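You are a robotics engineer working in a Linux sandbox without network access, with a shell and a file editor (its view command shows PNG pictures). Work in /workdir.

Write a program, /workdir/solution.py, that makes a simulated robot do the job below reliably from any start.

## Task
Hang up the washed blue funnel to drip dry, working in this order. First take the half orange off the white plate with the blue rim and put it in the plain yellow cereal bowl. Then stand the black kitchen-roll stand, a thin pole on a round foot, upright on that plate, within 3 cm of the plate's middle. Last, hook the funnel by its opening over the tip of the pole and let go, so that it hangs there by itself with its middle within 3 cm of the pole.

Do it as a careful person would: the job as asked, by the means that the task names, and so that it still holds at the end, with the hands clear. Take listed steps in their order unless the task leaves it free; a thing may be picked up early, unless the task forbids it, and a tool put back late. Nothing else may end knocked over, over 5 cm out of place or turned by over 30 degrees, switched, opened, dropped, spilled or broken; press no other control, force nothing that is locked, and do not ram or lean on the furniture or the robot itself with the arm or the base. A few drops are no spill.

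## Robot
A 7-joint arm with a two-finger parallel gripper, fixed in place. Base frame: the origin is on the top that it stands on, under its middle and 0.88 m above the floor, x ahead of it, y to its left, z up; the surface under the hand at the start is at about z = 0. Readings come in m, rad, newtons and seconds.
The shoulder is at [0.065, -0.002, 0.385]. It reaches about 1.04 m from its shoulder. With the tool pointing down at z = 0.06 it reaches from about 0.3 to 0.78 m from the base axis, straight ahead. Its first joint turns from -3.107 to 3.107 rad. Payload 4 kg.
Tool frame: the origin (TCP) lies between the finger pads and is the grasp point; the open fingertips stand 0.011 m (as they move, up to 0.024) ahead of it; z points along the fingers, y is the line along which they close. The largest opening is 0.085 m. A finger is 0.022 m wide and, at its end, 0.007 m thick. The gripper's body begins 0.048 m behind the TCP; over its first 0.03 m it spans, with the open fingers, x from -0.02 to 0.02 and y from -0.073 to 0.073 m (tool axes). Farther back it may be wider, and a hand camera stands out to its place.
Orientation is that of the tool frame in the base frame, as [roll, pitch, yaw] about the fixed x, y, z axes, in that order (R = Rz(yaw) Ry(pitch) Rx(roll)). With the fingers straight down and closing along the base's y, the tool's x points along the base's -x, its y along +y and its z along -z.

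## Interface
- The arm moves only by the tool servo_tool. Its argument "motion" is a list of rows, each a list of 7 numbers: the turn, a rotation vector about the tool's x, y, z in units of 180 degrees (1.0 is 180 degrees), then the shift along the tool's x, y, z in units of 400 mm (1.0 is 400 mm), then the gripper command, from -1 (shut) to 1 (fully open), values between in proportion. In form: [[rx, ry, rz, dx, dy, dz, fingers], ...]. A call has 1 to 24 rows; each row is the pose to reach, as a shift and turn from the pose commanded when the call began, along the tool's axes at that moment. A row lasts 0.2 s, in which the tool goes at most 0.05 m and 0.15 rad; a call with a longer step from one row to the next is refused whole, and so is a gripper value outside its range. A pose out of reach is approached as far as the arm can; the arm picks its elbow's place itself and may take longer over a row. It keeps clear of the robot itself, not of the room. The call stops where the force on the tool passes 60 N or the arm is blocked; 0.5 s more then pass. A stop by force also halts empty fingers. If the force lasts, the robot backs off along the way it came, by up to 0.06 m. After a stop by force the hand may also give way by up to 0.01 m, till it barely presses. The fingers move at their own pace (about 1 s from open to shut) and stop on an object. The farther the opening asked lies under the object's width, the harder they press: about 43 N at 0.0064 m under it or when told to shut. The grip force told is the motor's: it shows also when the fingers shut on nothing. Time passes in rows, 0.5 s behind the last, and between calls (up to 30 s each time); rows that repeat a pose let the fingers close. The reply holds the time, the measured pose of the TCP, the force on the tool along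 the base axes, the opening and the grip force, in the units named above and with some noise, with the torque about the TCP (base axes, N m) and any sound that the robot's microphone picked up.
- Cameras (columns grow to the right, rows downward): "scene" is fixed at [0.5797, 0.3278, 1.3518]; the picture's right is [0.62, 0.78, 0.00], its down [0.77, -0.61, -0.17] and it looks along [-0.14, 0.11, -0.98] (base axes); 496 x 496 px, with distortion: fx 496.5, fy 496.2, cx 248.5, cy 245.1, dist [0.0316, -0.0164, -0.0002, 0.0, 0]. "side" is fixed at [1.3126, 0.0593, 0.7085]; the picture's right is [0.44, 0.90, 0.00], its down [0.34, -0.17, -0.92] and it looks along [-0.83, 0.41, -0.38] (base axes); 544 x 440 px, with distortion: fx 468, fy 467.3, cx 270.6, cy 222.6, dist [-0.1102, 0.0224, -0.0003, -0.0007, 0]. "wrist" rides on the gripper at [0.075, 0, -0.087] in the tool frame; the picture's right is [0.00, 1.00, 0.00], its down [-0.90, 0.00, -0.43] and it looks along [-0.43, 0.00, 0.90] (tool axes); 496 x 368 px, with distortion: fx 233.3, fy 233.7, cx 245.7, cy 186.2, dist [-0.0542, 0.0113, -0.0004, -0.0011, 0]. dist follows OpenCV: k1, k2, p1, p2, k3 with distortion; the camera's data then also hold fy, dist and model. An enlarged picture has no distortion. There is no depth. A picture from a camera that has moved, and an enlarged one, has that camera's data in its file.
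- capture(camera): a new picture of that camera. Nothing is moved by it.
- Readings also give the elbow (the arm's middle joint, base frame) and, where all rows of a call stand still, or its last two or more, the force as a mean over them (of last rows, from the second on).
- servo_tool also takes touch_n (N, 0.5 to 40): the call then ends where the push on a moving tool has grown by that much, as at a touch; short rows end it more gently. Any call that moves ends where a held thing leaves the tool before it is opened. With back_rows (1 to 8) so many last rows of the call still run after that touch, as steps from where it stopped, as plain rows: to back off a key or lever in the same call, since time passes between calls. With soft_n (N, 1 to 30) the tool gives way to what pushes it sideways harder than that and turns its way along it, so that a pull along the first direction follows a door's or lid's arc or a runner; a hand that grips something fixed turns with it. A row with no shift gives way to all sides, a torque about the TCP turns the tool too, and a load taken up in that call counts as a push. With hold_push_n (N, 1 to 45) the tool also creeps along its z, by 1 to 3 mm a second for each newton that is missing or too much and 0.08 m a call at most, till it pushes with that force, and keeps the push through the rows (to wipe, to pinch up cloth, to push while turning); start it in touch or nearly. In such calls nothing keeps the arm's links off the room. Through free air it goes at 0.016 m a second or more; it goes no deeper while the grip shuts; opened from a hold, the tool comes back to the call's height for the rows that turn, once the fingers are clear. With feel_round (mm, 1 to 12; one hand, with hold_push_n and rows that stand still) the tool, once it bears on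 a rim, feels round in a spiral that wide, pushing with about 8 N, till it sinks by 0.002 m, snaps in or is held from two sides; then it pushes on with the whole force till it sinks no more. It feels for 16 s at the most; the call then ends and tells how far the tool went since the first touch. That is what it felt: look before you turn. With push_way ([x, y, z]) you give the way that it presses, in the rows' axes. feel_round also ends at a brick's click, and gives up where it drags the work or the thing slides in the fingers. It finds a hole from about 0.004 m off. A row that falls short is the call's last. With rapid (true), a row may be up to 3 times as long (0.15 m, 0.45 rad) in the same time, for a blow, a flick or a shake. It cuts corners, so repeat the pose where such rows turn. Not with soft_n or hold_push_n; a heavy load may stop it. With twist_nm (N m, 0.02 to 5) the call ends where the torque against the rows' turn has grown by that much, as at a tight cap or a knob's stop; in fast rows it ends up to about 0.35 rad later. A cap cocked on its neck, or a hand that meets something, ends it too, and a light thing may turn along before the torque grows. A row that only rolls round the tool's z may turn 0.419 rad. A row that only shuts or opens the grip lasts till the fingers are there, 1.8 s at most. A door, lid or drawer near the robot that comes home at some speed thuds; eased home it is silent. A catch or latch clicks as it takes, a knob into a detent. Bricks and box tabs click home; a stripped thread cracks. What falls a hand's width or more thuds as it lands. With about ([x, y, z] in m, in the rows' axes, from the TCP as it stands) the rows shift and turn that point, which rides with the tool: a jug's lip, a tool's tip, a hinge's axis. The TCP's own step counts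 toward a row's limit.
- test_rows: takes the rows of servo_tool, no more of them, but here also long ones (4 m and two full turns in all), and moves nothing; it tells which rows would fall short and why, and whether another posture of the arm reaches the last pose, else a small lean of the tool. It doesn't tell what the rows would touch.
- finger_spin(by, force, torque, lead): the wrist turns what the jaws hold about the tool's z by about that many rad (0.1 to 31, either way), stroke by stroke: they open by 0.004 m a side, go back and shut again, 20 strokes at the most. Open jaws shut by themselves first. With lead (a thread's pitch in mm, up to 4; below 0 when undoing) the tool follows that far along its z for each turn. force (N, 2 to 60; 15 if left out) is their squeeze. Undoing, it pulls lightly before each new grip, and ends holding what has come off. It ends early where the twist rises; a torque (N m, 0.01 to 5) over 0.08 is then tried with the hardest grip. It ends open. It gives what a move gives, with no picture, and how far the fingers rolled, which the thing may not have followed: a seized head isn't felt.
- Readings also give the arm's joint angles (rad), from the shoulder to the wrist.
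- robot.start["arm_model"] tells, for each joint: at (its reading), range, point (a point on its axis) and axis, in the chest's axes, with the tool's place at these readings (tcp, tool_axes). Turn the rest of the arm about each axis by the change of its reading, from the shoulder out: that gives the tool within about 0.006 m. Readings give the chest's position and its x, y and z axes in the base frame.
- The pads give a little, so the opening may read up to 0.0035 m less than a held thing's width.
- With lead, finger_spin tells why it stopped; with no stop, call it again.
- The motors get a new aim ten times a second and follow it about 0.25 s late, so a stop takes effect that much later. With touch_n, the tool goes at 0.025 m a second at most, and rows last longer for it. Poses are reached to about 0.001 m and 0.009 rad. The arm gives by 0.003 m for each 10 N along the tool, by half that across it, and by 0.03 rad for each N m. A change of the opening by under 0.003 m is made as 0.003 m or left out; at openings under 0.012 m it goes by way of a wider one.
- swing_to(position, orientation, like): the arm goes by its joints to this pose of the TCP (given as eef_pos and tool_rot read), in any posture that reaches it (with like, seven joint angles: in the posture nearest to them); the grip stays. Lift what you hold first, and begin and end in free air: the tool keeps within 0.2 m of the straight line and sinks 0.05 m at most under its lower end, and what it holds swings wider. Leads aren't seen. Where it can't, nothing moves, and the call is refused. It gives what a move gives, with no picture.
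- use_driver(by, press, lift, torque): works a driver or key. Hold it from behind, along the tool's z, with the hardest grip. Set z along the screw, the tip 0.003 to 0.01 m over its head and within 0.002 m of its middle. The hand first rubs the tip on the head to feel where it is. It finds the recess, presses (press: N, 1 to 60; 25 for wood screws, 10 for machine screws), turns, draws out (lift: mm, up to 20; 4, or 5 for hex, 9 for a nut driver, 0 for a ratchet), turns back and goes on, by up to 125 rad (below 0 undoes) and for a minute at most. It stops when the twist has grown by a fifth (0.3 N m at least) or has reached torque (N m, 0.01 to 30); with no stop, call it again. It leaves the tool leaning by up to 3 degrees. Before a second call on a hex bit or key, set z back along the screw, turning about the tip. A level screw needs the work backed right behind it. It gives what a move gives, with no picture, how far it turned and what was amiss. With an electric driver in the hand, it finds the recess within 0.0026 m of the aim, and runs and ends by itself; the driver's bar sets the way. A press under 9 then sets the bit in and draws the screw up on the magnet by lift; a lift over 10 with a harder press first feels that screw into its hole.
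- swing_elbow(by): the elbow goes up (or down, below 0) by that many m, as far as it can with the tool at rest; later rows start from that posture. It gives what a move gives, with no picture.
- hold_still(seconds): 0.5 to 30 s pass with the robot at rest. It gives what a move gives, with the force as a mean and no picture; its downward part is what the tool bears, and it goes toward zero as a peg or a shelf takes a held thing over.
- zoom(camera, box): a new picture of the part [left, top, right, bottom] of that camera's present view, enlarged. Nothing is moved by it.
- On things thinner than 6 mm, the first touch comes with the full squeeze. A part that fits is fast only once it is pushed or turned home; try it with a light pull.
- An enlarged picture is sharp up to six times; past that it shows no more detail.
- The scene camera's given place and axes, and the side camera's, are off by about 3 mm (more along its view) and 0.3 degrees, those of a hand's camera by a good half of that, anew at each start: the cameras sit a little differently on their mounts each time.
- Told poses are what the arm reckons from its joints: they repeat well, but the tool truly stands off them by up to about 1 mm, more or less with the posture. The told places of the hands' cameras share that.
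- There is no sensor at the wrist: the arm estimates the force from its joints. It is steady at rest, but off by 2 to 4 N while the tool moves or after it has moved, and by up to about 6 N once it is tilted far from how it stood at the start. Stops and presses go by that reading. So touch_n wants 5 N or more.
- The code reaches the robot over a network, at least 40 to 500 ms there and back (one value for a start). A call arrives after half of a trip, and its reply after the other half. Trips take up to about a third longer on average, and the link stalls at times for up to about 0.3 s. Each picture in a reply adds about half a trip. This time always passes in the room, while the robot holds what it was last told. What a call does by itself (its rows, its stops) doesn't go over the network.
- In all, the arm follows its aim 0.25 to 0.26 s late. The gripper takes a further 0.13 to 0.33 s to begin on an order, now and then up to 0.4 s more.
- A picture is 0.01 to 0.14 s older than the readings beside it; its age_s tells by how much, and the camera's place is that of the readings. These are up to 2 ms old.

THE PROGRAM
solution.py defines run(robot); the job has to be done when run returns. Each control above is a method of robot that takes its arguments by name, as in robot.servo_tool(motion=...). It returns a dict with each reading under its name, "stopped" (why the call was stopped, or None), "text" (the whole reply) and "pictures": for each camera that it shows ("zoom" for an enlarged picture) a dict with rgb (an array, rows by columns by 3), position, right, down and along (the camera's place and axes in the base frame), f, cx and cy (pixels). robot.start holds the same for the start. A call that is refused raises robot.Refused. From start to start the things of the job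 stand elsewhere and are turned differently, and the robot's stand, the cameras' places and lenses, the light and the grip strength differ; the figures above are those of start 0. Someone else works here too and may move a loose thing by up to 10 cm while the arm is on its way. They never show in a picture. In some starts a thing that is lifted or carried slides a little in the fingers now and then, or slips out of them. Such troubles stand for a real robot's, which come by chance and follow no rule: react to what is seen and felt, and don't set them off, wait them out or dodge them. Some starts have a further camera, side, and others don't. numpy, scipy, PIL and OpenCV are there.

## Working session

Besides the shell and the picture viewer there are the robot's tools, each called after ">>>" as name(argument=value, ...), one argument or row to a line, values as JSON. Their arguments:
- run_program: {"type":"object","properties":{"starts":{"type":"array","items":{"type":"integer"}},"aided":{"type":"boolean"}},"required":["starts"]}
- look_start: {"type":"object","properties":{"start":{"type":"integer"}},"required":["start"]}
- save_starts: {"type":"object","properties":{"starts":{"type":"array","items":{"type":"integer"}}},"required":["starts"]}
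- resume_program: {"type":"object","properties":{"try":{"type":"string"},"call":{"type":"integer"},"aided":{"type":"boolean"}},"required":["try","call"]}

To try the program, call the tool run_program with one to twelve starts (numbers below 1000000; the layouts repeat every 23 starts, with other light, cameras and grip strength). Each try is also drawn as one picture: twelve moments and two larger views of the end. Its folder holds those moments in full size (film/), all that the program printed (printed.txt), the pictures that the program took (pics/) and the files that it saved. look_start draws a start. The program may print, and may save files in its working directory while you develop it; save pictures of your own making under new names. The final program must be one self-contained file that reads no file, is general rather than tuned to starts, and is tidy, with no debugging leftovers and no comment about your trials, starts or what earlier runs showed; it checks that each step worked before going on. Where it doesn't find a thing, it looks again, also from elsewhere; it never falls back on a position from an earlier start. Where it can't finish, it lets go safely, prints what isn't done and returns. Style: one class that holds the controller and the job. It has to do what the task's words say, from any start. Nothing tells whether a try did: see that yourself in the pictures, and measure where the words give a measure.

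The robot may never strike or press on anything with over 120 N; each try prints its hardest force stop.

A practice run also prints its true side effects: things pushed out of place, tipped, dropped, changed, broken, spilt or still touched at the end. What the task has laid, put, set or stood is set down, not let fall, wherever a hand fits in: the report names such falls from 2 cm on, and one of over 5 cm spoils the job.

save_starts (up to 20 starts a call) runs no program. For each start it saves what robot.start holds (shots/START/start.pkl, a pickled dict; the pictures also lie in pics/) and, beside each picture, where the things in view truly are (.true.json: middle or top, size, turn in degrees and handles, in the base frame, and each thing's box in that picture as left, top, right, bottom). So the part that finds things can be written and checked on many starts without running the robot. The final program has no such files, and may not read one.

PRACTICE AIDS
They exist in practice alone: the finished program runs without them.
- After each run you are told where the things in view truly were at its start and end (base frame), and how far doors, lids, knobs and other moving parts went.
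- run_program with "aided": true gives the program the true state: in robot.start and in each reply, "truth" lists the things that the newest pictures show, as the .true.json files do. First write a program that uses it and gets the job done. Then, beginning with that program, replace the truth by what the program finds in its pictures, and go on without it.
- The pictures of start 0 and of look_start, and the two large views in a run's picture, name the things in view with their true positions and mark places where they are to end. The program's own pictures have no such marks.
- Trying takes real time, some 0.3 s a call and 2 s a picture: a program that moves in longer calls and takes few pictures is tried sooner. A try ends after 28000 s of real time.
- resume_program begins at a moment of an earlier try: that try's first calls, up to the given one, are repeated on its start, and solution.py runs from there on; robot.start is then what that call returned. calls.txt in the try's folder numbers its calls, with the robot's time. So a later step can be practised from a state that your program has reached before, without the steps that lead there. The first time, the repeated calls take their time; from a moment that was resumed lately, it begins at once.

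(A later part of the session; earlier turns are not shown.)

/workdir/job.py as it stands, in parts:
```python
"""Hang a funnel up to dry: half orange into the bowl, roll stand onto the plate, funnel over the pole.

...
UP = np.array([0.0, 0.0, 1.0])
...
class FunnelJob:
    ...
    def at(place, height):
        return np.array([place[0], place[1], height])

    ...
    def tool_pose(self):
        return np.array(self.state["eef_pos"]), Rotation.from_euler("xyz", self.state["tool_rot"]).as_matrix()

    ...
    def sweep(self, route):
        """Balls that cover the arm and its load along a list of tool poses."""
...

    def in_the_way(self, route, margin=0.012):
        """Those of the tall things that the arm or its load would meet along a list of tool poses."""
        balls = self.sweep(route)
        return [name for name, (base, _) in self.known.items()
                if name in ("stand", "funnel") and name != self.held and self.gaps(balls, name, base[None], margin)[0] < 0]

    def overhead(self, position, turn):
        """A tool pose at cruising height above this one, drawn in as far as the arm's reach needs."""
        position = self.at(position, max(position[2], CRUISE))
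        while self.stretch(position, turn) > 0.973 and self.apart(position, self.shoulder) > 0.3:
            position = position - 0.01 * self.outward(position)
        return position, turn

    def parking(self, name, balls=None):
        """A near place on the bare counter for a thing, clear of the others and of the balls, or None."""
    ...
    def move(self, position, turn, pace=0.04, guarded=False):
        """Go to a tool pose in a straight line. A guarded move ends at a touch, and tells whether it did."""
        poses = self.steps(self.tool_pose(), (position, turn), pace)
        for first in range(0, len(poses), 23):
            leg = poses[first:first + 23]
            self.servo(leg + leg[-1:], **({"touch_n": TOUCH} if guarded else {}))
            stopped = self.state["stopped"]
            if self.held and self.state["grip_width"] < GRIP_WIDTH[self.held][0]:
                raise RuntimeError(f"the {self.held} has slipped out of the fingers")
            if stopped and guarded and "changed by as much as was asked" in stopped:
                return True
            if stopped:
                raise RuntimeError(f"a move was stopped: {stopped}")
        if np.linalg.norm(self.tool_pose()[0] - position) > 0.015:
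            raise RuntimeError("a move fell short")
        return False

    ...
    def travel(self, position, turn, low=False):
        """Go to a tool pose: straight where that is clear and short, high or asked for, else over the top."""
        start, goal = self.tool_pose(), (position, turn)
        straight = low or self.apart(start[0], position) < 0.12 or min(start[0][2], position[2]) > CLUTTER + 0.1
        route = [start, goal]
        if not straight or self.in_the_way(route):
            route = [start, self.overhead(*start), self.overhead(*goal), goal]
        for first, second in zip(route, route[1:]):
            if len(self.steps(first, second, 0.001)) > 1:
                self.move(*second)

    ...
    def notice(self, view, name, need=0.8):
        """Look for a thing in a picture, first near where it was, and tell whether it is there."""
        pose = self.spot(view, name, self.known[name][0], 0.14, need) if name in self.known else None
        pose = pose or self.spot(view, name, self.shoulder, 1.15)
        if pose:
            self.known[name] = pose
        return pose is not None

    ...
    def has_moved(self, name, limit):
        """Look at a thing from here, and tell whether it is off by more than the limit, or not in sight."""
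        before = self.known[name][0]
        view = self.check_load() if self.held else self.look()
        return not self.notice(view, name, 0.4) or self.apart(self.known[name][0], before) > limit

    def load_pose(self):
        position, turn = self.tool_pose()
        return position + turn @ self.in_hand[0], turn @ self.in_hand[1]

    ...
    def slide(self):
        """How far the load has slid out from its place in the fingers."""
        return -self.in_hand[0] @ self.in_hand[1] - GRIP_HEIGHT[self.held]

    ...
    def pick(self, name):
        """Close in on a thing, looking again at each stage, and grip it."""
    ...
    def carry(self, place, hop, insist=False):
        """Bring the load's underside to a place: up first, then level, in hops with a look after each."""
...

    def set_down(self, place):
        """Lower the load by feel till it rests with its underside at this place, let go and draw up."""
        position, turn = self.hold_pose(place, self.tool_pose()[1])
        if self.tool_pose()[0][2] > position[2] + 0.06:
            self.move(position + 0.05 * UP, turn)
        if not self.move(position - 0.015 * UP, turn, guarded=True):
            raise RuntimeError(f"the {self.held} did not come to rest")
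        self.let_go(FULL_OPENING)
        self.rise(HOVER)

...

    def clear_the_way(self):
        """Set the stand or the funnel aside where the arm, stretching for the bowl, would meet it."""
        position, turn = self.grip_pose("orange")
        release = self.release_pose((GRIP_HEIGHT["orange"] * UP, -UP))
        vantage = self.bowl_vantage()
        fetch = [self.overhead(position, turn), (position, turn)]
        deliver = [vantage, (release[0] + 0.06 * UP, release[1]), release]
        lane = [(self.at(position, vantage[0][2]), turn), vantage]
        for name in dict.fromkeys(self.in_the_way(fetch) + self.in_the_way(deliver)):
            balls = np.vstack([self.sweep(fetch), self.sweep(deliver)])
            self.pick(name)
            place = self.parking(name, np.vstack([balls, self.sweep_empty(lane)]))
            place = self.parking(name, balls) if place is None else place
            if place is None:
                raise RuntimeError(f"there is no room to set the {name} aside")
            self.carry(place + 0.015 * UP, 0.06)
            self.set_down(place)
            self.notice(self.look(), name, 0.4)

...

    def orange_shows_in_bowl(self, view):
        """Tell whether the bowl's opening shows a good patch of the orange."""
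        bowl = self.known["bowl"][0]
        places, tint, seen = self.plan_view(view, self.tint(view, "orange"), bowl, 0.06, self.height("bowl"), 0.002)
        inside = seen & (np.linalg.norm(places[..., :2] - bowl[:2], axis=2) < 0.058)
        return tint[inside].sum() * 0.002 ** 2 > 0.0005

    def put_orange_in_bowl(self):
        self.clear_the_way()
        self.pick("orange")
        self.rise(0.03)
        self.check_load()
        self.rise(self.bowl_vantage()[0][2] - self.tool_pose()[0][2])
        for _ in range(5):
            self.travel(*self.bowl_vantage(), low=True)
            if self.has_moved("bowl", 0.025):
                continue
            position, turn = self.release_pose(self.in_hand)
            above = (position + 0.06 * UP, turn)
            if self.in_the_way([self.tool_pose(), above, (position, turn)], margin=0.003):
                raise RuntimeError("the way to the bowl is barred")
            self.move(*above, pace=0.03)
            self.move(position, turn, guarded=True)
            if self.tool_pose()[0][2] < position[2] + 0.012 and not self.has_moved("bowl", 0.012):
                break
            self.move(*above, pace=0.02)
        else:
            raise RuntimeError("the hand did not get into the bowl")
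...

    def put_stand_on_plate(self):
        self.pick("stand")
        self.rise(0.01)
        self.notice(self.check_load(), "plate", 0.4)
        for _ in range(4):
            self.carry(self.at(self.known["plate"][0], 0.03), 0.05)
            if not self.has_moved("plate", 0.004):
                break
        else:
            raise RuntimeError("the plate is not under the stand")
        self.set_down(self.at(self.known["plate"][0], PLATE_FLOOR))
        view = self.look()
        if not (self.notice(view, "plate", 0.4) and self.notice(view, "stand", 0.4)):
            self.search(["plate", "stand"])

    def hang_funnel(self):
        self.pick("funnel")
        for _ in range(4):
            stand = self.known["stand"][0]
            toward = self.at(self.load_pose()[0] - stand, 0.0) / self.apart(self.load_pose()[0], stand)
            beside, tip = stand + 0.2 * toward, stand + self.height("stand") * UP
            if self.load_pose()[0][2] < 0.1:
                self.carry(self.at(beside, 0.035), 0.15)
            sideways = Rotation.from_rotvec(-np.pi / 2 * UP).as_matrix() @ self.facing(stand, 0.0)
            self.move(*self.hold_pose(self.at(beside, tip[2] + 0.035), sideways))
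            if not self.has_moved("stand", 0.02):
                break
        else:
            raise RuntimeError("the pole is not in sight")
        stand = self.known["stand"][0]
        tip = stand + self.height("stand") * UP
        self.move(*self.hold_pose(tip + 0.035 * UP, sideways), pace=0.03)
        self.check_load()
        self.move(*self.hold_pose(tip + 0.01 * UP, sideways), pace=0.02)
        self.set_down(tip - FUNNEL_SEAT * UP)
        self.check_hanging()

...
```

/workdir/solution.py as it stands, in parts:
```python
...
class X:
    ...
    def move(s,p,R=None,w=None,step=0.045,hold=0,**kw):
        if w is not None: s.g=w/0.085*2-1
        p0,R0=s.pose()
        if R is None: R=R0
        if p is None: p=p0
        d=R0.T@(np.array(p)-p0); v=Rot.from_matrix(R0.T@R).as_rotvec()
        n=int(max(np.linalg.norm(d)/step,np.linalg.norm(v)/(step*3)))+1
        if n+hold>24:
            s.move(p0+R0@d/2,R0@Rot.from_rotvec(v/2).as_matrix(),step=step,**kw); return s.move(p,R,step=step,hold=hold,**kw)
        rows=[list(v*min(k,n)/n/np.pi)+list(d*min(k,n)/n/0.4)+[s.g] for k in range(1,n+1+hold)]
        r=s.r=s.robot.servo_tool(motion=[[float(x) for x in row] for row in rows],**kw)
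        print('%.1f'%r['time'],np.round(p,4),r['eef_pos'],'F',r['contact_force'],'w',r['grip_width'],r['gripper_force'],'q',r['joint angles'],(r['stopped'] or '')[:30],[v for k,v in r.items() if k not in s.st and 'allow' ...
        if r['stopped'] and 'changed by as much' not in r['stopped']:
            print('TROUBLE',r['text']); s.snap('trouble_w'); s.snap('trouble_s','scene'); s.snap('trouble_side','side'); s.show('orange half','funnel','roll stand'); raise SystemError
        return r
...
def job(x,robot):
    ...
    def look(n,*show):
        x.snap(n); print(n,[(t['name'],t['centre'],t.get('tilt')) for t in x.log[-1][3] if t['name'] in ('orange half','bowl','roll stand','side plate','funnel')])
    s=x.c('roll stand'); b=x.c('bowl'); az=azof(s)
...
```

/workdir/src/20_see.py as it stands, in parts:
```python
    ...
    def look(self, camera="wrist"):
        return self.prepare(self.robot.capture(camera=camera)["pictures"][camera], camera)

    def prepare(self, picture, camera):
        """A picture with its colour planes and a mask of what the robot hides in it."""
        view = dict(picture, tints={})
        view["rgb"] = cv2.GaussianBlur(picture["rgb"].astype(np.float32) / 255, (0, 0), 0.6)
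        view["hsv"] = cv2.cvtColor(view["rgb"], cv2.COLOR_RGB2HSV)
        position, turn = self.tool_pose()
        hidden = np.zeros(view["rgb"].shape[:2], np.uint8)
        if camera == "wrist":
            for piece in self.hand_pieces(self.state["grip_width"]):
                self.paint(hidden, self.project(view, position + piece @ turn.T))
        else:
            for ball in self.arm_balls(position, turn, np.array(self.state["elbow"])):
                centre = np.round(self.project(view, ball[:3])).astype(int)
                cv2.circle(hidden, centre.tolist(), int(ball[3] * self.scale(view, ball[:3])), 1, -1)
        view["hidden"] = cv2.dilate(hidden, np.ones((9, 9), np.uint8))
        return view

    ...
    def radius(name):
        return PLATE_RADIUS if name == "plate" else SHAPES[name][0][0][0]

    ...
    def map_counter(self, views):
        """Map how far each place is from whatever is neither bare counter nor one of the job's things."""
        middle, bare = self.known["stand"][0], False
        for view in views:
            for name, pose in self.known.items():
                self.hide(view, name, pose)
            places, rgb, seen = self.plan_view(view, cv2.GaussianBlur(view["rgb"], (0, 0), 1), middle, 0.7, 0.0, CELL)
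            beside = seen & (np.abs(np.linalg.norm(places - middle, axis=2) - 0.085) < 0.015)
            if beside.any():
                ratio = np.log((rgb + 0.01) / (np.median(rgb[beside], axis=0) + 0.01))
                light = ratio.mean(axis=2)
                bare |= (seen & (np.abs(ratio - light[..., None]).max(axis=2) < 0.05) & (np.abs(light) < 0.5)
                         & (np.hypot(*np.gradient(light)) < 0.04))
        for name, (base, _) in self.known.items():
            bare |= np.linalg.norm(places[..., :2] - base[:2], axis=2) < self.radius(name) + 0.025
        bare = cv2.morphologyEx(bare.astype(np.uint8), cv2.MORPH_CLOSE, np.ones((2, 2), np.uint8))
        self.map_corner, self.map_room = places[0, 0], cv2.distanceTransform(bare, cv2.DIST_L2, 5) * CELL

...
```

View /workdir/tmp/a.png

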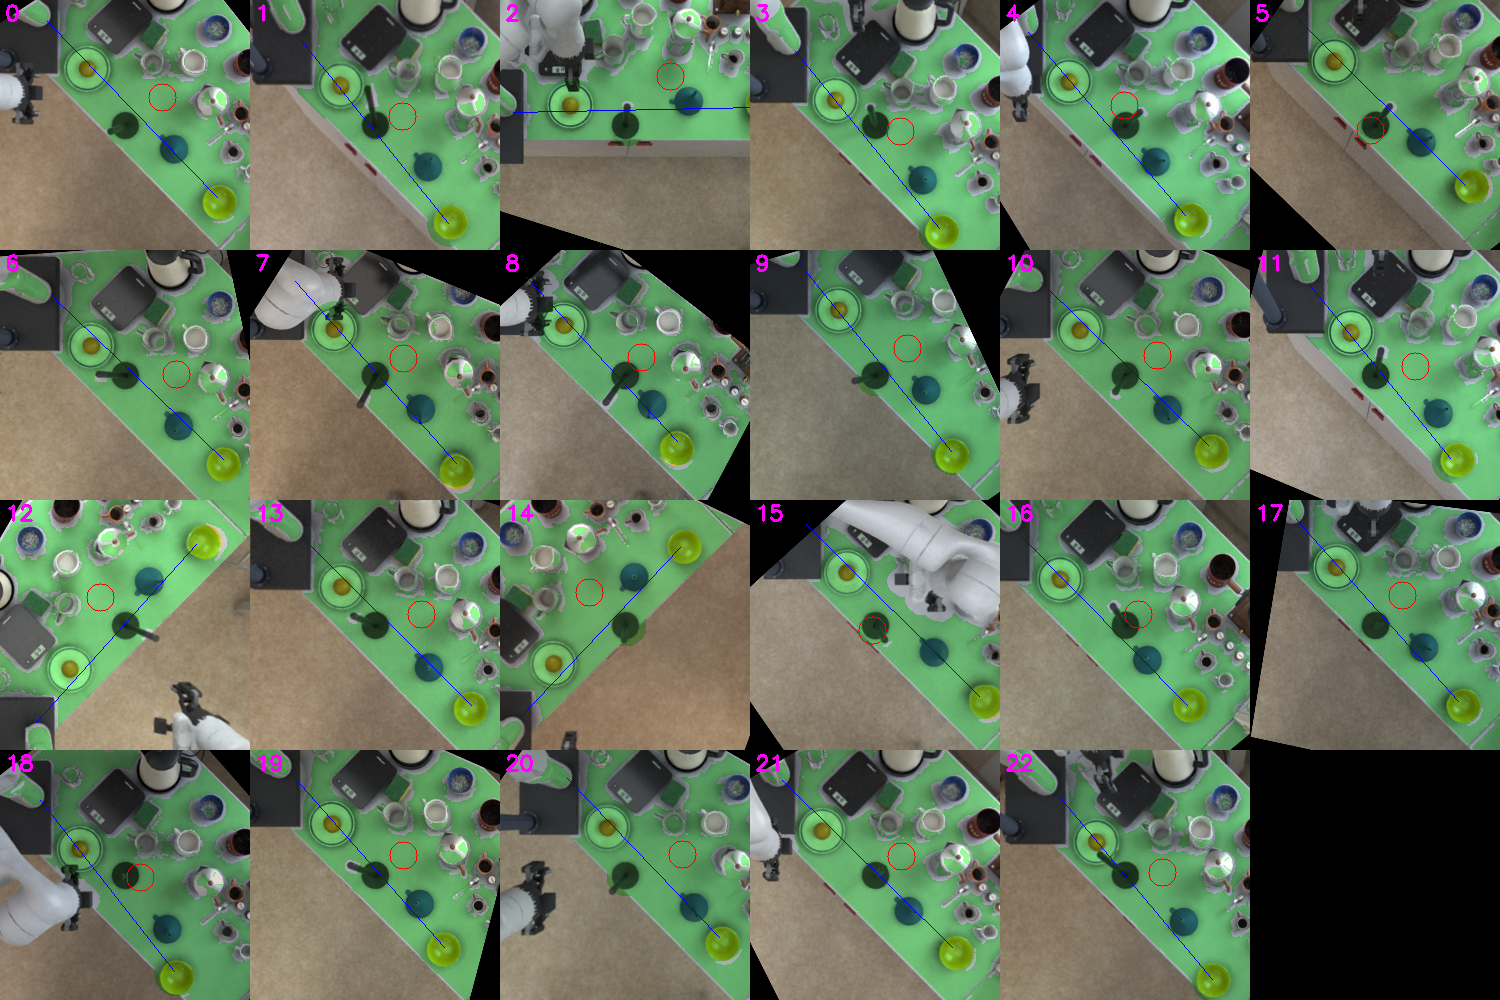

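```bash
cd /workdir; python3 - <<'E'
s=open('src/60_job.py').read()
a=s.index('        fetch = ['); b=s.index('    def orange_shows_in_bowl')
s=s[:a]+'''        needed = np.vstack([self.sweep([self.overhead(position, turn), (position, turn)]),
                            self.sweep([vantage, (release[0] + 0.06 * UP, release[1]), release])])
        wanted = np.vstack([needed, self.sweep([(self.at(position, vantage[0][2]), turn), vantage])])
        for name in self.in_the_way(wanted):
            if self.parking(name, wanted) is None:
                wanted = needed
            if name in self.in_the_way(wanted):
                self.pick(name)
                place = self.parking(name, wanted)
                if place is None:
                    raise RuntimeError(f"there is no room to set the {name} aside")
                self.carry(place + 0.015 * UP, 0.06)
                self.set_down(place)
                self.notice(self.look(), name, 0.4)

'''+s[b:]
s=s.replace("self.in_the_way([self.tool_pose(), above, (position, turn)], margin=0.003)","self.in_the_way(self.sweep([self.tool_pose(), above, (position, turn)]), margin=0.003)")
open('src/60_job.py','w').write(s)
s=open('src/30_plan.py').read()
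s=s.replace('''    def in_the_way(self, route, margin=0.012):
        """Those of the tall things that the arm or its load would meet along a list of tool poses."""
        balls = self.sweep(route)
''','''    def in_the_way(self, balls, margin=0.012):
        """Those of the tall things that the balls would meet."""
''')
open('src/30_plan.py','w').write(s)
s=open('src/40_move.py').read()
s=s.replace("self.in_the_way(route)","self.in_the_way(self.sweep(route))")
open('src/40_move.py','w').write(s)
s=open('src/20_see.py').read()
s=s.replace("self.radius(name) + 0.025","self.radius(name) + 0.018")
open('src/20_see.py','w').write(s)
E
cat > debug.txt <<'E'


import pickle, traceback, functools, time as _time
_F = open('trace.txt', 'w')
def _fmt(v):
    if isinstance(v, np.ndarray): return str(v.round(4)) if v.size <= 3 else ('z' + str(v[:, 2].round(2)) if v.shape == (3, 3) else 'arr')
    if isinstance(v, (tuple, list)): return '(' + ','.join(_fmt(x) for x in v) + ')'
    if isinstance(v, dict): return 'view' if 'rgb' in v else str({k: _fmt(x) for k, x in v.items()})
    if isinstance(v, float): return '%.4f' % v
    return str(v)
_depth = [0]
def _wrap(name):
    f = getattr(FunnelJob, name)
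    def g(self, *a, **k):
        lead = name in ('pick', 'carry', 'set_down', 'recover', 'search', 'clear_the_way', 'put_orange_in_bowl', 'put_stand_on_plate', 'hang_funnel')
        if lead: print(' ' * _depth[0] + '>', name, _fmt(a), file=_F, flush=True)
        _depth[0] += 1
        try: r = f(self, *a, **k)
        except Exception as e:
            print(' ' * _depth[0] + '!', name, _fmt(a), repr(e), file=_F, flush=True); raise
        finally: _depth[0] -= 1
        if not lead:
            x = ''
            if name in ('move', 'fingers'): x = '%s w %s F %s' % (self.state['eef_pos'], self.state['grip_width'], self.state['contact_force'])
            if name == 'notice': x = _fmt(self.known.get(a[1]))
            if name == 'check_load': x = _fmt(self.in_hand) + ' slide %.4f ' % self.slide() + _fmt(self.load_pose())
            print(' ' * _depth[0] + '#%d t%.1f' % (len(self.robot.log), self.state['time']), name, _fmt(a), k or '', '->', _fmt(r), x, file=_F, flush=True)
        return r
    setattr(FunnelJob, name, g)
for _n in 'pick carry set_down recover search clear_the_way put_orange_in_bowl put_stand_on_plate hang_funnel move fingers notice check_load parking release_pose'.split(): _wrap(_n)
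class _Rec:
    def __init__(s, r): s.r = r; s.start = r.start; s.Refused = r.Refused; s.log = []
    def __getattr__(s, n):
        def g(**k):
            v = getattr(s.r, n)(**k); s.log.append((n, k, v))
            if v.get('stopped') and 'as was asked' not in v['stopped']: print('STOP', v['text'], file=_F, flush=True)
            for t in v.get('truth', []) if n == 'capture' else []:
                if t['name'] in ('orange half', 'bowl', 'roll stand', 'side plate', 'funnel'): print('      true', t['name'], t['centre'], t.get('tilt'), file=_F)
            return v
        return g
_run = run
def run(robot):
    rec = _Rec(robot)
    try: _run(rec)
    except Exception: print(traceback.format_exc()[-700:])
    finally: pickle.dump((robot.start, rec.log), open('log.pkl', 'wb'))
E
cat > build.sh <<'E'
#!/bin/bash
cd /workdir; cat src/*.py > job.py
if [ "$1" = dbg ]; then cat job.py debug.txt > solution.py; fi
if [ "$1" = final ]; then cp job.py solution.py; fi
python3 -c "import job"
E
./build.sh dbg
```

```text
(no output)
```

>>> run_program(
  starts=[0,6],
  aided=true,
)

```text
start 0: the program ran to its end; ended at 160 s after 112 calls; force stops 0; side effects: none; picture: runs/008_start0/film.png
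truly, at the start (base frame, m): orange half middle [0.219, 0.191, 0.025], turned -135.0 degrees; bowl middle [0.741, 0.704, 0.031], turned -26.0 degrees; roll stand middle [0.371, 0.416, 0.15], turned 2.0 degrees; side plate middle [0.219, 0.191, 0.008], turned -135.0 degrees; funnel middle [0.559, 0.502, 0.063], turned -135.0 degrees
truly, at the end (base frame, m): orange half middle [0.718, 0.687, 0.028], turned 44.0 degrees; bowl middle [0.741, 0.704, 0.031], turned -26.0 degrees; roll stand middle [0.219, 0.191, 0.159], turned -2.0 degrees; side plate middle [0.219, 0.191, 0.008], turned -135.0 degrees; funnel middle [0.212, 0.198, 0.307], turned 137.0 degrees
truly, parts that move: moka pot lid turns from 0 (shut) to 105 (open) degrees: -0 at the start, -0 to -0 on the way, -0 at the end; kettle lid turns from 0 (shut) to 82 (open) degrees: -0 at the start, -0 to -0 on the way, -0 at the end; kitchen scale tare button slides from 0 (shut) to 2 (open) mm: -0 at the start, -0 to -0 on the way, -0 at the end; microwave power dial turns from 0 (shut) to 270 (open) degrees: 270 at the start, 270 to 270 on the way, 270 at the end; microwave timer dial turns from 0 (shut) to 300 (open) degrees: -0 at the start, -0 to -0 on the way, -0 at the end
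Done.

start 6: the program ran to its end; ended at 128 s after 90 calls; force stops 0; side effects: funnel is still touched; picture: runs/008_start6/film.png
truly, at the start (base frame, m): orange half middle [0.219, 0.191, 0.025], turned -135.0 degrees; bowl middle [0.742, 0.648, 0.031], turned 138.0 degrees; roll stand middle [0.352, 0.308, 0.15], turned -60.0 degrees; side plate middle [0.219, 0.191, 0.008], turned -135.0 degrees; funnel middle [0.559, 0.502, 0.063], turned -135.0 degrees
truly, at the end (base frame, m): orange half middle [0.743, 0.649, 0.026], turned -151.0 degrees; bowl middle [0.743, 0.648, 0.031], turned 138.0 degrees; roll stand middle [0.22, 0.191, 0.158], turned -57.0 degrees; side plate middle [0.219, 0.191, 0.008], turned -135.0 degrees; funnel middle [0.555, 0.504, 0.241], turned -135.0 degrees; moka pot lid middle [0.701, 0.321, 0.169], turned to -0.0 degrees (shut 0.0, open 105.0); moka pot top middle [0.707, 0.333, 0.119], turned 65.0 degrees; teaspoon middle [0.746, 0.448, 0.003], turned -127.0 degrees; espresso cup middle [0.794, 0.505, 0.025], turned -115.0 degrees; moka pot boiler middle [0.7, 0.318, 0.036], turned 65.0 degrees; bean cup middle [0.823, 0.35, 0.03], turned -95.0 degrees; espresso cup middle [0.858, 0.584, 0.025], turned -165.0 degrees; coffee capsule middle [0.852, 0.414, 0.013], turned -114.0 degrees; milk jug middle [0.625, 0.158, 0.055], turned -135.0 degrees; coffee capsule middle [0.891, 0.453, 0.013], turned -126.0 degrees; mug middle [0.463, 0.161, 0.045], turned -155.0 degrees
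truly, parts that move: moka pot lid turns from 0 (shut) to 105 (open) degrees: -0 at the start, -0 to -0 on the way, -0 at the end; kitchen scale tare button slides from 0 (shut) to 2 (open) mm: -0 at the start, -0 to -0 on the way, -0 at the end; kettle lid turns from 0 (shut) to 82 (open) degrees: -0 at the start, -0 to -0 on the way, -0 at the end; coffee mill crank turns from 0 (shut) to 360 (open) degrees: 0 at the start, 0 to 0 on the way, 0 at the end; microwave timer dial turns from 0 (shut) to 300 (open) degrees: -0 at the start, -0 to -0 on the way, -0 at the end
Trying again: a move fell short.
e, max(self.known[name][0][2], 0.025)), 0.05, insist=True)
    ~~~~~~~~~~^^^^^^^^^^^^^^^^^^^^^^^^^^^^^^^^^^^^^^^^^^^^^^^^^^^^^^^^^^^^^^^^^^^^^^^
  File "solution.py", line 903, in g
    try: r = f(self, *a, **k)
             ~^^^^^^^^^^^^^^^
  File "solution.py", line 713, in carry
    self.move(*self.hold_pose(target, self.downward(self.tool_pose()[0] + target - base)), pace=0.02)
    ~~~~~~~~~^^^^^^^^^^^^^^^^^^^^^^^^^^^^^^^^^^^^^^^^^^^^^^^^^^^^^^^^^^^^^^^^^^^^^^^^^^^^^^^^^^^^^^^^
  File "solution.py", line 903, in g
    try: r = f(self, *a, **k)
             ~^^^^^^^^^^^^^^^
  File "solution.py", line 564, in move
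    raise RuntimeError("a move fell short")
RuntimeError: a move fell short
```

```bash
cd /workdir; grep -v '  true' runs/008_start0/trace.txt | cut -c1-230; echo; grep -v '  true' runs/008_start6/trace.txt | tail -28 | cut -c1-260
```

```text
#0 t0.0 notice (view,plate)  -> True ([0.2205 0.1891 0.    ],[0. 0. 1.])
#0 t0.0 notice (view,bowl)  -> True ([0.7388 0.7057 0.    ],[0. 0. 1.])
#0 t0.0 notice (view,orange)  -> True ([0.2212 0.1892 0.0075],[0. 0. 1.])
#0 t0.0 notice (view,funnel)  -> True ([0.565  0.5092 0.    ],[0. 0. 1.])
#0 t0.0 notice (view,stand)  -> True ([0.3708 0.4145 0.    ],[0. 0. 1.])
#2 t9.2 fingers (0.0850)  -> None [0.3415, 0.3114, 0.4798] w 0.0851 F [-0.1, -1.1, 0.1]
#4 t9.2 notice (view,plate)  -> True ([0.2204 0.1895 0.    ],[0. 0. 1.])
#4 t9.2 notice (view,bowl)  -> True ([0.7388 0.7057 0.    ],[0. 0. 1.])
#4 t9.2 notice (view,orange)  -> False ([0.2212 0.1892 0.0075],[0. 0. 1.])
#4 t9.2 notice (view,funnel)  -> True ([0.5651 0.5092 0.    ],[0. 0. 1.])
#4 t9.2 notice (view,stand)  -> True ([0.3708 0.4145 0.    ],[0. 0. 1.])
#4 t9.2 notice (view,plate)  -> True ([0.2186 0.192  0.    ],[0. 0. 1.])
#4 t9.2 notice (view,bowl)  -> False ([0.7388 0.7057 0.    ],[0. 0. 1.])
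#4 t9.2 notice (view,orange)  -> True ([0.2191 0.1924 0.0075],[0. 0. 1.])
#4 t9.2 notice (view,funnel)  -> True ([0.5652 0.512  0.    ],[0. 0. 1.])
#4 t9.2 notice (view,stand)  -> True ([0.3696 0.4172 0.    ],[0. 0. 1.])
> put_orange_in_bowl ()
 > clear_the_way ()
  #4 t9.2 release_pose (([0.    0.    0.018],[-0. -0. -1.]))  -> ([0.7332 0.7    0.0634],z[ 0.57  0.6  -0.56]) 
  #4 t9.2 parking (stand,arr)  -> [0.5096 0.2972 0.    ] 
  > pick (stand)
   #5 t12.3 fingers (0.0850)  -> None [0.3415, 0.3114, 0.4798] w 0.0851 F [-0.1, -1.1, 0.0]
   #6 t14.1 move ([0.3696 0.4172 0.354 ],z[ 0.  0. -1.])  -> False [0.3696, 0.4181, 0.3539] w 0.0851 F [-1.4, 0.1, 0.0]
   #7 t14.1 notice (view,stand,0.4000)  -> True ([0.3698 0.4173 0.    ],[0. 0. 1.])
   #8 t15.4 move ([0.3698 0.4173 0.334 ],z[ 0.  0. -1.])  -> False [0.3699, 0.4165, 0.3348] w 0.0851 F [-0.4, -0.4, -0.5]
   #9 t19.1 move ([0.3698 0.4173 0.264 ],z[ 0.  0. -1.]) {'guarded': True} -> False [0.37, 0.4171, 0.2634] w 0.0851 F [-0.5, -0.7, 0.9]
   #10 t19.1 notice (view,stand,0.4000)  -> True ([0.3699 0.4171 0.    ],[0. 0. 1.])
   #11 t21.9 fingers (0.0000)  -> None [0.3702, 0.4171, 0.2637] w 0.0215 F [0.2, -0.8, 1.1]
  #11 t21.9 parking (stand,arr)  -> [0.5099 0.2971 0.    ] 
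  > carry ([0.5099 0.2971 0.015 ],0.0600)
   #12 t23.1 move ([0.3702 0.4171 0.2787],z[-0. -0. -1.]) {'pace': 0.02} -> False [0.37, 0.4171, 0.279] w 0.0215 F [-0.2, -0.9, -2.5]
   #13 t23.1 check_load ()  -> view ([ 1.000e-04 -1.900e-03  2.645e-01],[-0.0043  0.0017 -1.    ]) slide 0.0005 ([0.3682 0.4176 0.0145],[ 2.0e-04 -1.8e-03  1.0e+00])
   #14 t24.7 move ([0.4156 0.3785 0.2795],z[-0. -0. -1.]) {'pace': 0.02} -> False [0.4151, 0.3788, 0.2789] w 0.0215 F [-1.1, 1.1, -1.7]
   #15 t24.7 check_load ()  -> view ([ 0.0005 -0.0013  0.2641],[-6.4e-03  2.0e-04 -1.0e+00]) slide 0.0001 ([0.4137 0.379  0.0148],[-1.2e-03 -8.0e-04  1.0e+00])
   #16 t26.5 move ([0.4611 0.3399 0.2791],z[-0. -0. -1.]) {'pace': 0.02} -> False [0.4612, 0.3396, 0.2792] w 0.0215 F [-0.5, 0.6, -2.4]
   #17 t26.5 check_load ()  -> view ([ 0.0011 -0.0012  0.2643],[-8.1e-03 -2.0e-04 -1.0e+00]) slide 0.0003 ([0.4603 0.3399 0.0149],[-0.0028  0.      1.    ])
   #18 t28.4 move ([0.5073 0.3002 0.2793],z[-0.01 -0.   -1.  ]) {'pace': 0.02} -> False [0.5076, 0.3005, 0.2791] w 0.0215 F [0.2, 0.4, -3.5]
   #19 t28.4 check_load ()  -> view ([ 0.0005 -0.0012  0.2642],[-7.1e-03  1.0e-04 -1.0e+00]) slide 0.0002 ([0.5058 0.3007 0.0149],[-2.e-04  2.e-04  1.e+00])
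   #20 t29.6 move ([0.5118 0.2969 0.2792],z[-0.01 -0.   -1.  ]) {'pace': 0.02} -> False [0.5115, 0.297, 0.2789] w 0.0215 F [-0.1, 0.0, -3.3]
   #21 t29.6 check_load ()  -> view ([ 0.0012 -0.0012  0.2641],[-9.9e-03  3.0e-04 -1.0e+00]) slide 0.0001 ([0.5099 0.2973 0.0148],[-8.e-04 -5.e-04  1.e+00])
  > set_down ([0.5099 0.2971 0.    ])
   #22 t31.6 move ([0.5117 0.2969 0.2491],z[-0.01 -0.01 -1.  ]) {'guarded': True} -> True [0.5119, 0.2968, 0.2638] w 0.0215 F [0.2, -1.1, -2.7]
   #23 t33.8 fingers (0.0850)  -> None [0.5119, 0.2964, 0.2634] w 0.0851 F [-1.0, 0.2, -0.6]
   #24 t35.6 move ([0.5119 0.2964 0.3534],z[-0.01 -0.   -1.  ],0.0200)  -> False [0.5118, 0.2971, 0.3537] w 0.0851 F [-1.0, -1.8, -1.2]
  #25 t35.6 notice (view,stand,0.4000)  -> True ([0.51   0.2971 0.    ],[0. 0. 1.])
 > pick (orange)
  #26 t37.1 fingers (0.0850)  -> None [0.5118, 0.2971, 0.3534] w 0.0851 F [-1.0, -1.5, -1.2]
  #27 t38.3 move ([0.5118 0.2971 0.42  ],z[-0.01 -0.   -1.  ])  -> False [0.5112, 0.2972, 0.4208] w 0.0851 F [0.1, 0.6, -0.4]
  #28 t40.8 move ([0.2191 0.1924 0.42  ],z[-0.03 -0.04 -1.  ])  -> False [0.2198, 0.1916, 0.4208] w 0.0851 F [0.0, 0.0, 0.5]
  #29 t43.2 move ([0.2191 0.1924 0.1161],z[-0.03 -0.04 -1.  ])  -> False [0.2192, 0.193, 0.116] w 0.0851 F [-0.4, -1.2, 0.3]
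  #30 t43.2 notice (view,orange,0.4000)  -> True ([0.218  0.1918 0.0075],[0. 0. 1.])
  #31 t44.5 move ([0.218  0.1918 0.0961],z[-0.03 -0.04 -1.  ])  -> False [0.2178, 0.1911, 0.0959] w 0.0851 F [0.8, -0.5, 1.2]
  #32 t48.1 move ([0.218  0.1918 0.0261],z[-0.03 -0.04 -1.  ]) {'guarded': True} -> False [0.218, 0.1924, 0.0262] w 0.0851 F [-0.4, -1.0, 0.3]
  #33 t48.1 notice (view,orange,0.4000)  -> True ([0.2185 0.1915 0.0075],[0. 0. 1.])
  #34 t50.2 fingers (0.0000)  -> None [0.218, 0.1922, 0.0267] w 0.0653 F [-0.2, -1.3, 0.7]
 #35 t51.4 move ([0.218  0.1922 0.0567],z[-0.03 -0.04 -1.  ],0.0200)  -> False [0.2179, 0.1927, 0.0565] w 0.0653 F [-0.3, -1.7, -1.2]
 #36 t51.4 check_load ()  -> view ([-0.0006 -0.0014  0.0203],[ 0.0148 -0.0027 -0.9999]) slide 0.0023 ([0.2157 0.1924 0.0362],[0.0383 0.0484 0.9981])
 #37 t53.9 move ([0.2179 0.1927 0.18  ],z[-0.03 -0.04 -1.  ],0.0200)  -> False [0.2187, 0.1934, 0.1797] w 0.0653 F [0.2, -0.5, -1.7]
 #38 t57.7 move ([0.6279 0.5904 0.18  ],z[ 0.39  0.41 -0.83])  -> False [0.6267, 0.5917, 0.1783] w 0.0653 F [-2.0, -0.9, -2.2]
 #39 t57.7 check_load ()  -> view ([-0.0015 -0.0012  0.0216],[ 0.0194 -0.0077 -0.9998]) slide 0.0037 ([0.6334 0.6004 0.1596],[-0.3854 -0.3869  0.8377])
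 #39 t57.7 notice (view,bowl,0.4000)  -> True ([0.7393 0.7057 0.    ],[0. 0. 1.])
 #39 t57.7 release_pose (([-0.0015 -0.0012  0.0216],[ 0.0194 -0.0077 -0.9998]))  -> ([0.7337 0.7    0.0634],z[ 0.57  0.6  -0.56]) 
 #40 t60.4 move ([0.7337 0.7    0.1234],z[ 0.57  0.6  -0.56]) {'pace': 0.03} -> False [0.7332, 0.6999, 0.1243] w 0.0653 F [-1.9, -1.1, -1.1]
 #41 t63.7 move ([0.7337 0.7    0.0634],z[ 0.57  0.6  -0.56]) {'guarded': True} -> False [0.7337, 0.7003, 0.0622] w 0.0653 F [-1.1, -0.6, -1.2]
 #42 t63.7 check_load ()  -> view ([-0.0012 -0.0009  0.0216],[ 0.0367 -0.008  -0.9993]) slide 0.0036 ([0.745  0.7134 0.0492],[-0.5678 -0.5794  0.5847])
 #42 t63.7 notice (view,bowl,0.4000)  -> True ([0.7406 0.7052 0.    ],[0. 0. 1.])
 #43 t65.5 fingers (0.0770)  -> None [0.7338, 0.7003, 0.0624] w 0.0772 F [-1.8, -1.1, -0.2]
 #44 t67.3 move ([0.7337 0.7    0.1234],z[ 0.57  0.6  -0.56]) {'pace': 0.015} -> False [0.7336, 0.6998, 0.1235] w 0.0772 F [-1.4, -0.5, -1.0]
 #45 t69.4 move ([0.706  0.6712 0.17  ],z[ 0.57  0.6  -0.56])  -> False [0.7069, 0.6713, 0.1688] w 0.0851 F [-1.9, -0.1, 1.5]
 #46 t69.4 notice (view,bowl,0.4000)  -> True ([0.7397 0.7052 0.    ],[0. 0. 1.])
> put_stand_on_plate ()
 > pick (stand)
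  #47 t71.6 fingers (0.0850)  -> None [0.7065, 0.6707, 0.1702] w 0.0851 F [-1.0, -0.4, -0.7]
  #48 t73.8 move ([0.7065 0.6707 0.42  ],z[ 0.57  0.6  -0.56])  -> False [0.7064, 0.6713, 0.4202] w 0.0851 F [-1.6, 0.6, -0.2]
  #49 t76.8 move ([0.51   0.2971 0.42  ],z[ 0.  0. -1.])  -> False [0.5115, 0.2967, 0.4206] w 0.0851 F [0.2, -0.5, -0.3]
  #50 t78.0 move ([0.51   0.2971 0.354 ],z[ 0.  0. -1.])  -> False [0.5096, 0.2966, 0.354] w 0.0851 F [-0.7, -0.2, 0.3]
  #51 t78.0 notice (view,stand,0.4000)  -> True ([0.51  0.297 0.   ],[0. 0. 1.])
  #52 t79.3 move ([0.51  0.297 0.334],z[ 0.  0. -1.])  -> False [0.51, 0.2973, 0.3337] w 0.0851 F [0.4, 0.3, 0.1]
  #53 t83.0 move ([0.51  0.297 0.264],z[ 0.  0. -1.]) {'guarded': True} -> False [0.51, 0.2965, 0.2634] w 0.0851 F [-0.8, -0.8, 0.5]
  #54 t83.0 notice (view,stand,0.4000)  -> True ([0.5098 0.297  0.    ],[0. 0. 1.])
  #55 t85.6 fingers (0.0000)  -> None [0.5102, 0.2965, 0.2637] w 0.0215 F [-0.5, -1.2, 0.7]
 #56 t86.6 move ([0.5102 0.2965 0.2737],z[ 0. -0. -1.],0.0200)  -> False [0.51, 0.2968, 0.2736] w 0.0215 F [-1.1, 0.1, -3.0]
 #57 t86.6 check_load ()  -> view ([ 0.     -0.0021  0.2641],[-7.000e-04  1.070e-02 -9.999e-01]) slide 0.0001 ([0.5095 0.2976 0.0095],[ 0.0027 -0.0055  1.    ])
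 #57 t86.6 notice (view,plate,0.4000)  -> False ([0.2186 0.192  0.    ],[0. 0. 1.])
 > carry ([0.2186 0.192  0.03  ],0.0500)
  #58 t88.3 move ([0.5093 0.2982 0.2941],z[ 0.01 -0.01 -1.  ]) {'pace': 0.02} -> False [0.5087, 0.2982, 0.2945] w 0.0215 F [-0.2, 0.0, -3.7]
  #59 t88.3 check_load ()  -> view ([ 1.000e-04 -2.200e-03  2.649e-01],[-0.0024  0.0048 -1.    ]) slide 0.0009 ([0.5082 0.2991 0.0296],[-0.0019 -0.0015  1.    ])
  #60 t90.0 move ([0.4623 0.2813 0.2949],z[ 0.   -0.01 -1.  ]) {'pace': 0.02} -> False [0.4627, 0.2811, 0.2945] w 0.0215 F [0.6, -1.1, -3.6]
  #61 t90.0 check_load ()  -> view ([ 0.     -0.0018  0.2644],[-0.0043  0.0032 -1.    ]) slide 0.0004 ([0.4627 0.2789 0.0301],[-0.0054  0.0089  0.9999])
  #62 t91.6 move ([0.417  0.262  0.2944],z[-0.   -0.01 -1.  ]) {'pace': 0.02} -> False [0.4172, 0.2617, 0.2941] w 0.0215 F [0.0, -0.4, -2.1]
  #63 t91.6 check_load ()  -> view ([ 0.0005 -0.002   0.264 ],[-0.0067  0.0041 -1.    ]) slide 0.0000 ([0.4152 0.2643 0.0301],[ 0.0014 -0.0098  1.    ])
  #64 t93.3 move ([0.3699 0.2471 0.294 ],z[-0.   -0.01 -1.  ]) {'pace': 0.02} -> False [0.3697, 0.2472, 0.2942] w 0.0215 F [-0.4, 0.0, -4.6]
  #65 t93.3 check_load ()  -> view ([ 0.0006 -0.0017  0.2642],[-0.0065  0.0024 -1.    ]) slide 0.0002 ([0.3687 0.2457 0.03  ],[-0.0019  0.0064  1.    ])
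  #66 t94.9 move ([0.3231 0.2287 0.2942],z[-0.   -0.01 -1.  ]) {'pace': 0.02} -> False [0.3238, 0.2285, 0.2939] w 0.0215 F [0.3, 0.0, -2.7]
  #67 t94.9 check_load ()  -> view ([-0.0003 -0.0022  0.2643],[-0.0025  0.0037 -1.    ]) slide 0.0004 ([0.3222 0.2287 0.0295],[4.e-04 2.e-04 1.e+00])
  #68 t96.6 move ([0.2766 0.2118 0.2944],z[ 0. -0. -1.]) {'pace': 0.02} -> False [0.2761, 0.2119, 0.2942] w 0.0215 F [0.1, 0.0, -4.3]
  #69 t96.6 check_load ()  -> view ([ 2.000e-04 -2.000e-03  2.646e-01],[-0.0032  0.0037 -1.    ]) slide 0.0006 ([0.2755 0.2128 0.0296],[-0.0022 -0.0023  1.    ])
  #70 t98.3 move ([0.2297 0.1955 0.2946],z[ 0. -0. -1.]) {'pace': 0.02} -> False [0.2301, 0.1949, 0.2952] w 0.0215 F [0.5, 0.6, -2.4]
  #71 t98.3 check_load ()  -> view ([ 2.000e-04 -2.600e-03  2.649e-01],[-0.0042  0.0049 -1.    ]) slide 0.0009 ([0.2278 0.194  0.0303],[0.0026 0.0041 1.    ])
  #72 t99.5 move ([0.2202 0.1918 0.2949],z[ 0.   -0.01 -1.  ]) {'pace': 0.02} -> False [0.2206, 0.1925, 0.295] w 0.0215 F [1.4, 0.4, -4.2]
  #73 t99.5 check_load ()  -> view ([ 2.00e-04 -2.00e-03  2.65e-01],[-0.004   0.0032 -1.    ]) slide 0.0010 ([0.2199 0.1933 0.03  ],[-0.0029 -0.0028  1.    ])
 #74 t99.5 check_load ()  -> view ([-0.0008 -0.0021  0.2649],[-0.0032  0.0034 -1.    ]) slide 0.0009 ([0.2192 0.1926 0.0301],[-0.0022 -0.0023  1.    ])
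 #74 t99.5 notice (view,plate,0.4000)  -> True ([0.2183 0.1926 0.    ],[0. 0. 1.])
 > set_down ([0.2183 0.1926 0.0075])
  #75 t101.9 move ([0.2203 0.1932 0.2574],z[ 0. -0. -1.]) {'guarded': True} -> True [0.2193, 0.192, 0.2724] w 0.0215 F [-0.6, 0.2, -3.3]
  #76 t104.1 fingers (0.0850)  -> None [0.22, 0.1928, 0.2728] w 0.0851 F [0.5, 0.3, -1.1]
  #77 t105.9 move ([0.22   0.1928 0.3628],z[ 0. -0. -1.],0.0200)  -> False [0.2197, 0.1926, 0.3629] w 0.0851 F [-0.7, -0.5, 0.5]
 #78 t105.9 notice (view,plate,0.4000)  -> True ([0.2185 0.1924 0.    ],[0. 0. 1.])
 #78 t105.9 notice (view,stand,0.4000)  -> True ([0.219  0.1927 0.0075],[0. 0. 1.])
> hang_funnel ()
 > pick (funnel)
  #79 t107.4 fingers (0.0850)  -> None [0.2197, 0.1926, 0.3627] w 0.0851 F [-0.8, -0.6, 0.6]
  #80 t108.7 move ([0.2197 0.1926 0.42  ],z[ 0. -0. -1.])  -> False [0.2199, 0.1922, 0.4203] w 0.0851 F [0.3, -1.9, -0.6]
  #81 t111.6 move ([0.502  0.4479 0.42  ],z[ 0.01  0.01 -1.  ])  -> False [0.5021, 0.4488, 0.4179] w 0.0851 F [-1.4, -0.2, 0.0]
  #82 t114.0 move ([0.5652 0.512  0.191 ],z[ 0.01  0.01 -1.  ])  -> False [0.5659, 0.5117, 0.1913] w 0.0851 F [0.1, 0.0, 0.8]
  #83 t114.0 notice (view,funnel,0.4000)  -> True ([0.5645 0.5102 0.    ],[0. 0. 1.])
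  #84 t115.3 move ([0.5645 0.5102 0.171 ],z[ 0.01  0.01 -1.  ])  -> False [0.5642, 0.5098, 0.1714] w 0.0851 F [1.0, -1.3, 0.9]
  #85 t118.9 move ([0.5645 0.5102 0.101 ],z[ 0.01  0.01 -1.  ]) {'guarded': True} -> False [0.564, 0.5105, 0.1007] w 0.0851 F [-0.7, 0.3, 0.6]
  #86 t118.9 notice (view,funnel,0.4000)  -> True ([0.5598 0.6051 0.    ],[0. 0. 1.])
  #87 t121.3 move ([0.5645 0.5102 0.191 ],z[ 0.01  0.01 -1.  ])  -> False [0.5649, 0.51, 0.1905] w 0.0851 F [0.2, -0.9, 0.5]
  #88 t122.8 move ([0.5598 0.6051 0.191 ],z[ 0.15  0.19 -0.97])  -> False [0.5601, 0.6051, 0.1917] w 0.0851 F [-0.1, -0.5, -0.7]
  #89 t122.8 notice (view,funnel,0.4000)  -> True ([0.56  0.605 0.   ],[0. 0. 1.])
  #90 t124.7 move ([0.56  0.605 0.171],z[ 0.15  0.19 -0.97])  -> False [0.5604, 0.6049, 0.172] w 0.0851 F [0.4, 0.0, -0.4]
  #91 t128.4 move ([0.56  0.605 0.101],z[ 0.15  0.19 -0.97]) {'guarded': True} -> False [0.5597, 0.6046, 0.1008] w 0.0851 F [0.0, -0.4, -1.6]
  #92 t128.4 notice (view,funnel,0.4000)  -> True ([0.56   0.6046 0.    ],[0. 0. 1.])
  #93 t131.3 fingers (0.0000)  -> None [0.5597, 0.6047, 0.1011] w 0.0185 F [0.4, -0.5, -1.8]
 > carry ([0.3465 0.3468 0.035 ],0.1500)
  #94 t132.6 move ([0.5597 0.6047 0.1361],z[ 0.16  0.19 -0.97]) {'pace': 0.02} -> False [0.5597, 0.6053, 0.1359] w 0.0185 F [0.3, 0.6, -1.2]
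  #95 t132.6 check_load ()  -> view ([-0.0243 -0.0017  0.0979],[ 0.2434  0.0039 -0.9699]) slide -0.0001 ([0.5588 0.6064 0.035 ],[ 0.001 -0.001  1.   ])
  #96 t135.2 move ([0.4647 0.4893 0.1359],z[ 0.16  0.18 -0.97]) {'pace': 0.02} -> False [0.4651, 0.4891, 0.1366] w 0.0185 F [0.5, -0.3, 0.2]
  #97 t135.2 check_load ()  -> view ([-0.0242 -0.0014  0.0977],[ 0.2424  0.0018 -0.9702]) slide -0.0003 ([0.4639 0.4896 0.0359],[0.004  0.0043 1.    ])
  #98 t137.9 move ([0.3694 0.3728 0.1357],z[ 0.16  0.19 -0.97]) {'pace': 0.02} -> False [0.369, 0.3731, 0.1352] w 0.0185 F [-0.8, -1.2, -0.6]
  #99 t137.9 check_load ()  -> view ([-0.0241 -0.0013  0.0975],[ 0.2427  0.0026 -0.9701]) slide -0.0005 ([0.3686 0.3744 0.0347],[-0.0016 -0.0036  1.    ])
  #100 t139.4 move ([0.3471 0.3459 0.1355],z[ 0.16  0.19 -0.97]) {'pace': 0.02} -> False [0.3472, 0.3457, 0.1359] w 0.0185 F [-2.0, 1.1, -1.3]
  #101 t139.4 check_load ()  -> view ([-0.0242 -0.0017  0.0979],[ 0.2435  0.0029 -0.9699]) slide -0.0001 ([0.3463 0.347  0.035 ],[ 1.e-03 -9.e-04  1.e+00])
 #102 t143.4 move ([0.3453 0.346  0.4434],z[ 0.19 -0.16 -0.97])  -> False [0.3454, 0.3466, 0.4429] w 0.0185 F [-0.3, 1.4, 0.7]
 #103 t143.4 check_load ()  -> view ([-0.0245 -0.0016  0.0979],[ 0.2411  0.0028 -0.9705]) slide -0.0001 ([0.3463 0.3473 0.342 ],[-0.0018  0.0048  1.    ])
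 #103 t143.4 notice (view,stand,0.4000)  -> True ([0.2214 0.191  0.0075],[0. 0. 1.])
 #104 t146.3 move ([0.2208 0.1899 0.4434],z[ 0.18 -0.16 -0.97]) {'pace': 0.03} -> False [0.2206, 0.19, 0.4433] w 0.0185 F [-1.0, -0.7, 0.1]
 #105 t146.3 check_load ()  -> view ([-0.0243 -0.002   0.0976],[ 0.243   0.0021 -0.97  ]) slide -0.0004 ([0.2219 0.1909 0.3427],[1.0e-04 4.2e-03 1.0e+00])
 #106 t147.8 move ([0.2202 0.1897 0.4181],z[ 0.19 -0.16 -0.97]) {'pace': 0.02} -> False [0.2197, 0.1899, 0.4181] w 0.0185 F [0.4, 0.9, -0.2]
 > set_down ([0.2214 0.191  0.2415])
  #107 t148.8 move ([0.2202 0.1897 0.3921],z[ 0.19 -0.16 -0.97])  -> False [0.2201, 0.1895, 0.3925] w 0.0185 F [-0.8, -0.3, 0.2]
  #108 t151.7 move ([0.2202 0.1897 0.3271],z[ 0.19 -0.16 -0.97]) {'guarded': True} -> True [0.2206, 0.1908, 0.3452] w 0.0185 F [-1.8, -1.0, -0.6]
  #109 t153.9 fingers (0.0850)  -> None [0.2206, 0.1907, 0.3451] w 0.0851 F [-1.1, -1.1, -1.3]
  #110 t155.8 move ([0.2206 0.1907 0.4351],z[ 0.18 -0.16 -0.97],0.0200)  -> False [0.2199, 0.1897, 0.4352] w 0.0851 F [-0.4, 0.6, -0.8]
 #111 t159.5 move ([0.3183 0.3056 0.5   ],z[ 0.  0. -1.])  -> False [0.3192, 0.3051, 0.5003] w 0.0851 F [-0.3, -0.3, -0.5]

 #74 t101.0 notice (view,plate,0.4000)  -> True ([0.221 0.195 0.   ],[0. 0. 1.])
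 > set_down ([0.221  0.195  0.0075])
  #75 t103.4 move ([0.2235 0.1975 0.2569],z[-0.01 -0.01 -1.  ]) {'guarded': True} -> True [0.2237, 0.1972, 0.2721] w 0.022 F [2.8, 0.8, -1.8]
  #76 t105.7 fingers (0.0850)  -> None [0.2238, 0.1972, 0.2721] w 0.0851 F [2.7, 0.9, 0.6]
  #77 t107.5 move ([0.2238 0.1972 0.3621],z[-0.   -0.01 -1.  ],0.0200)  -> False [0.2241, 0.1966, 0.3623] w 0.0851 F [1.6, 1.2, 0.8]
 #78 t107.5 notice (view,plate,0.4000)  -> True ([0.221  0.1952 0.    ],[0. 0. 1.])
 #78 t107.5 notice (view,stand,0.4000)  -> True ([0.2223 0.1964 0.0075],[0. 0. 1.])
> hang_funnel ()
 > pick (funnel)
  #79 t109.0 fingers (0.0850)  -> None [0.224, 0.1967, 0.3621] w 0.0851 F [1.5, 1.2, 0.8]
  #80 t110.2 move ([0.224  0.1967 0.42  ],z[-0.   -0.01 -1.  ])  -> False [0.224, 0.1973, 0.4207] w 0.0851 F [1.7, 0.2, 1.1]
  #81 t113.2 move ([0.5056 0.4522 0.42  ],z[ 0.02  0.02 -1.  ])  -> False [0.5049, 0.4529, 0.418] w 0.0851 F [0.5, -0.6, 1.5]
  #82 t115.6 move ([0.5688 0.5163 0.191 ],z[ 0.02  0.02 -1.  ])  -> False [0.5686, 0.5159, 0.191] w 0.0851 F [0.7, -0.2, 1.1]
  #83 t115.6 notice (view,funnel,0.4000)  -> True ([0.5665 0.5126 0.    ],[0. 0. 1.])
  #84 t116.9 move ([0.5665 0.5126 0.171 ],z[ 0.02  0.02 -1.  ])  -> False [0.567, 0.5125, 0.1713] w 0.0851 F [-0.4, 0.6, 0.4]
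  #85 t120.6 move ([0.5665 0.5126 0.101 ],z[ 0.02  0.02 -1.  ]) {'guarded': True} -> False [0.5662, 0.5123, 0.101] w 0.0851 F [1.2, 0.1, 0.7]
  #86 t120.6 notice (view,funnel,0.4000)  -> True ([0.5652 0.5097 0.    ],[0. 0. 1.])
  #87 t123.2 fingers (0.0000)  -> None [0.5662, 0.5122, 0.1009] w 0.0185 F [0.0, 0.0, 1.3]
 > carry ([0.3695 0.3317 0.035 ],0.1500)
   ! move ([0.5662 0.5122 0.3209],z[ 0.02  0.03 -1.  ]) RuntimeError('a move fell short')
  ! carry ([0.3695 0.3317 0.035 ],0.1500) RuntimeError('a move fell short')
 ! hang_funnel () RuntimeError('a move fell short')
> recover ()
 #89 t127.3 parking (funnel)  -> [0.5631 0.5305 0.    ] 
 > carry ([0.5631 0.5305 0.1794],0.0500)
   ! move ([0.5651 0.5321 0.2803],z[ 0.02  0.03 -1.  ]) RuntimeError('a move fell short')
  ! carry ([0.5631 0.5305 0.1794],0.0500) RuntimeError('a move fell short')
 ! recover () RuntimeError('a move fell short')
```

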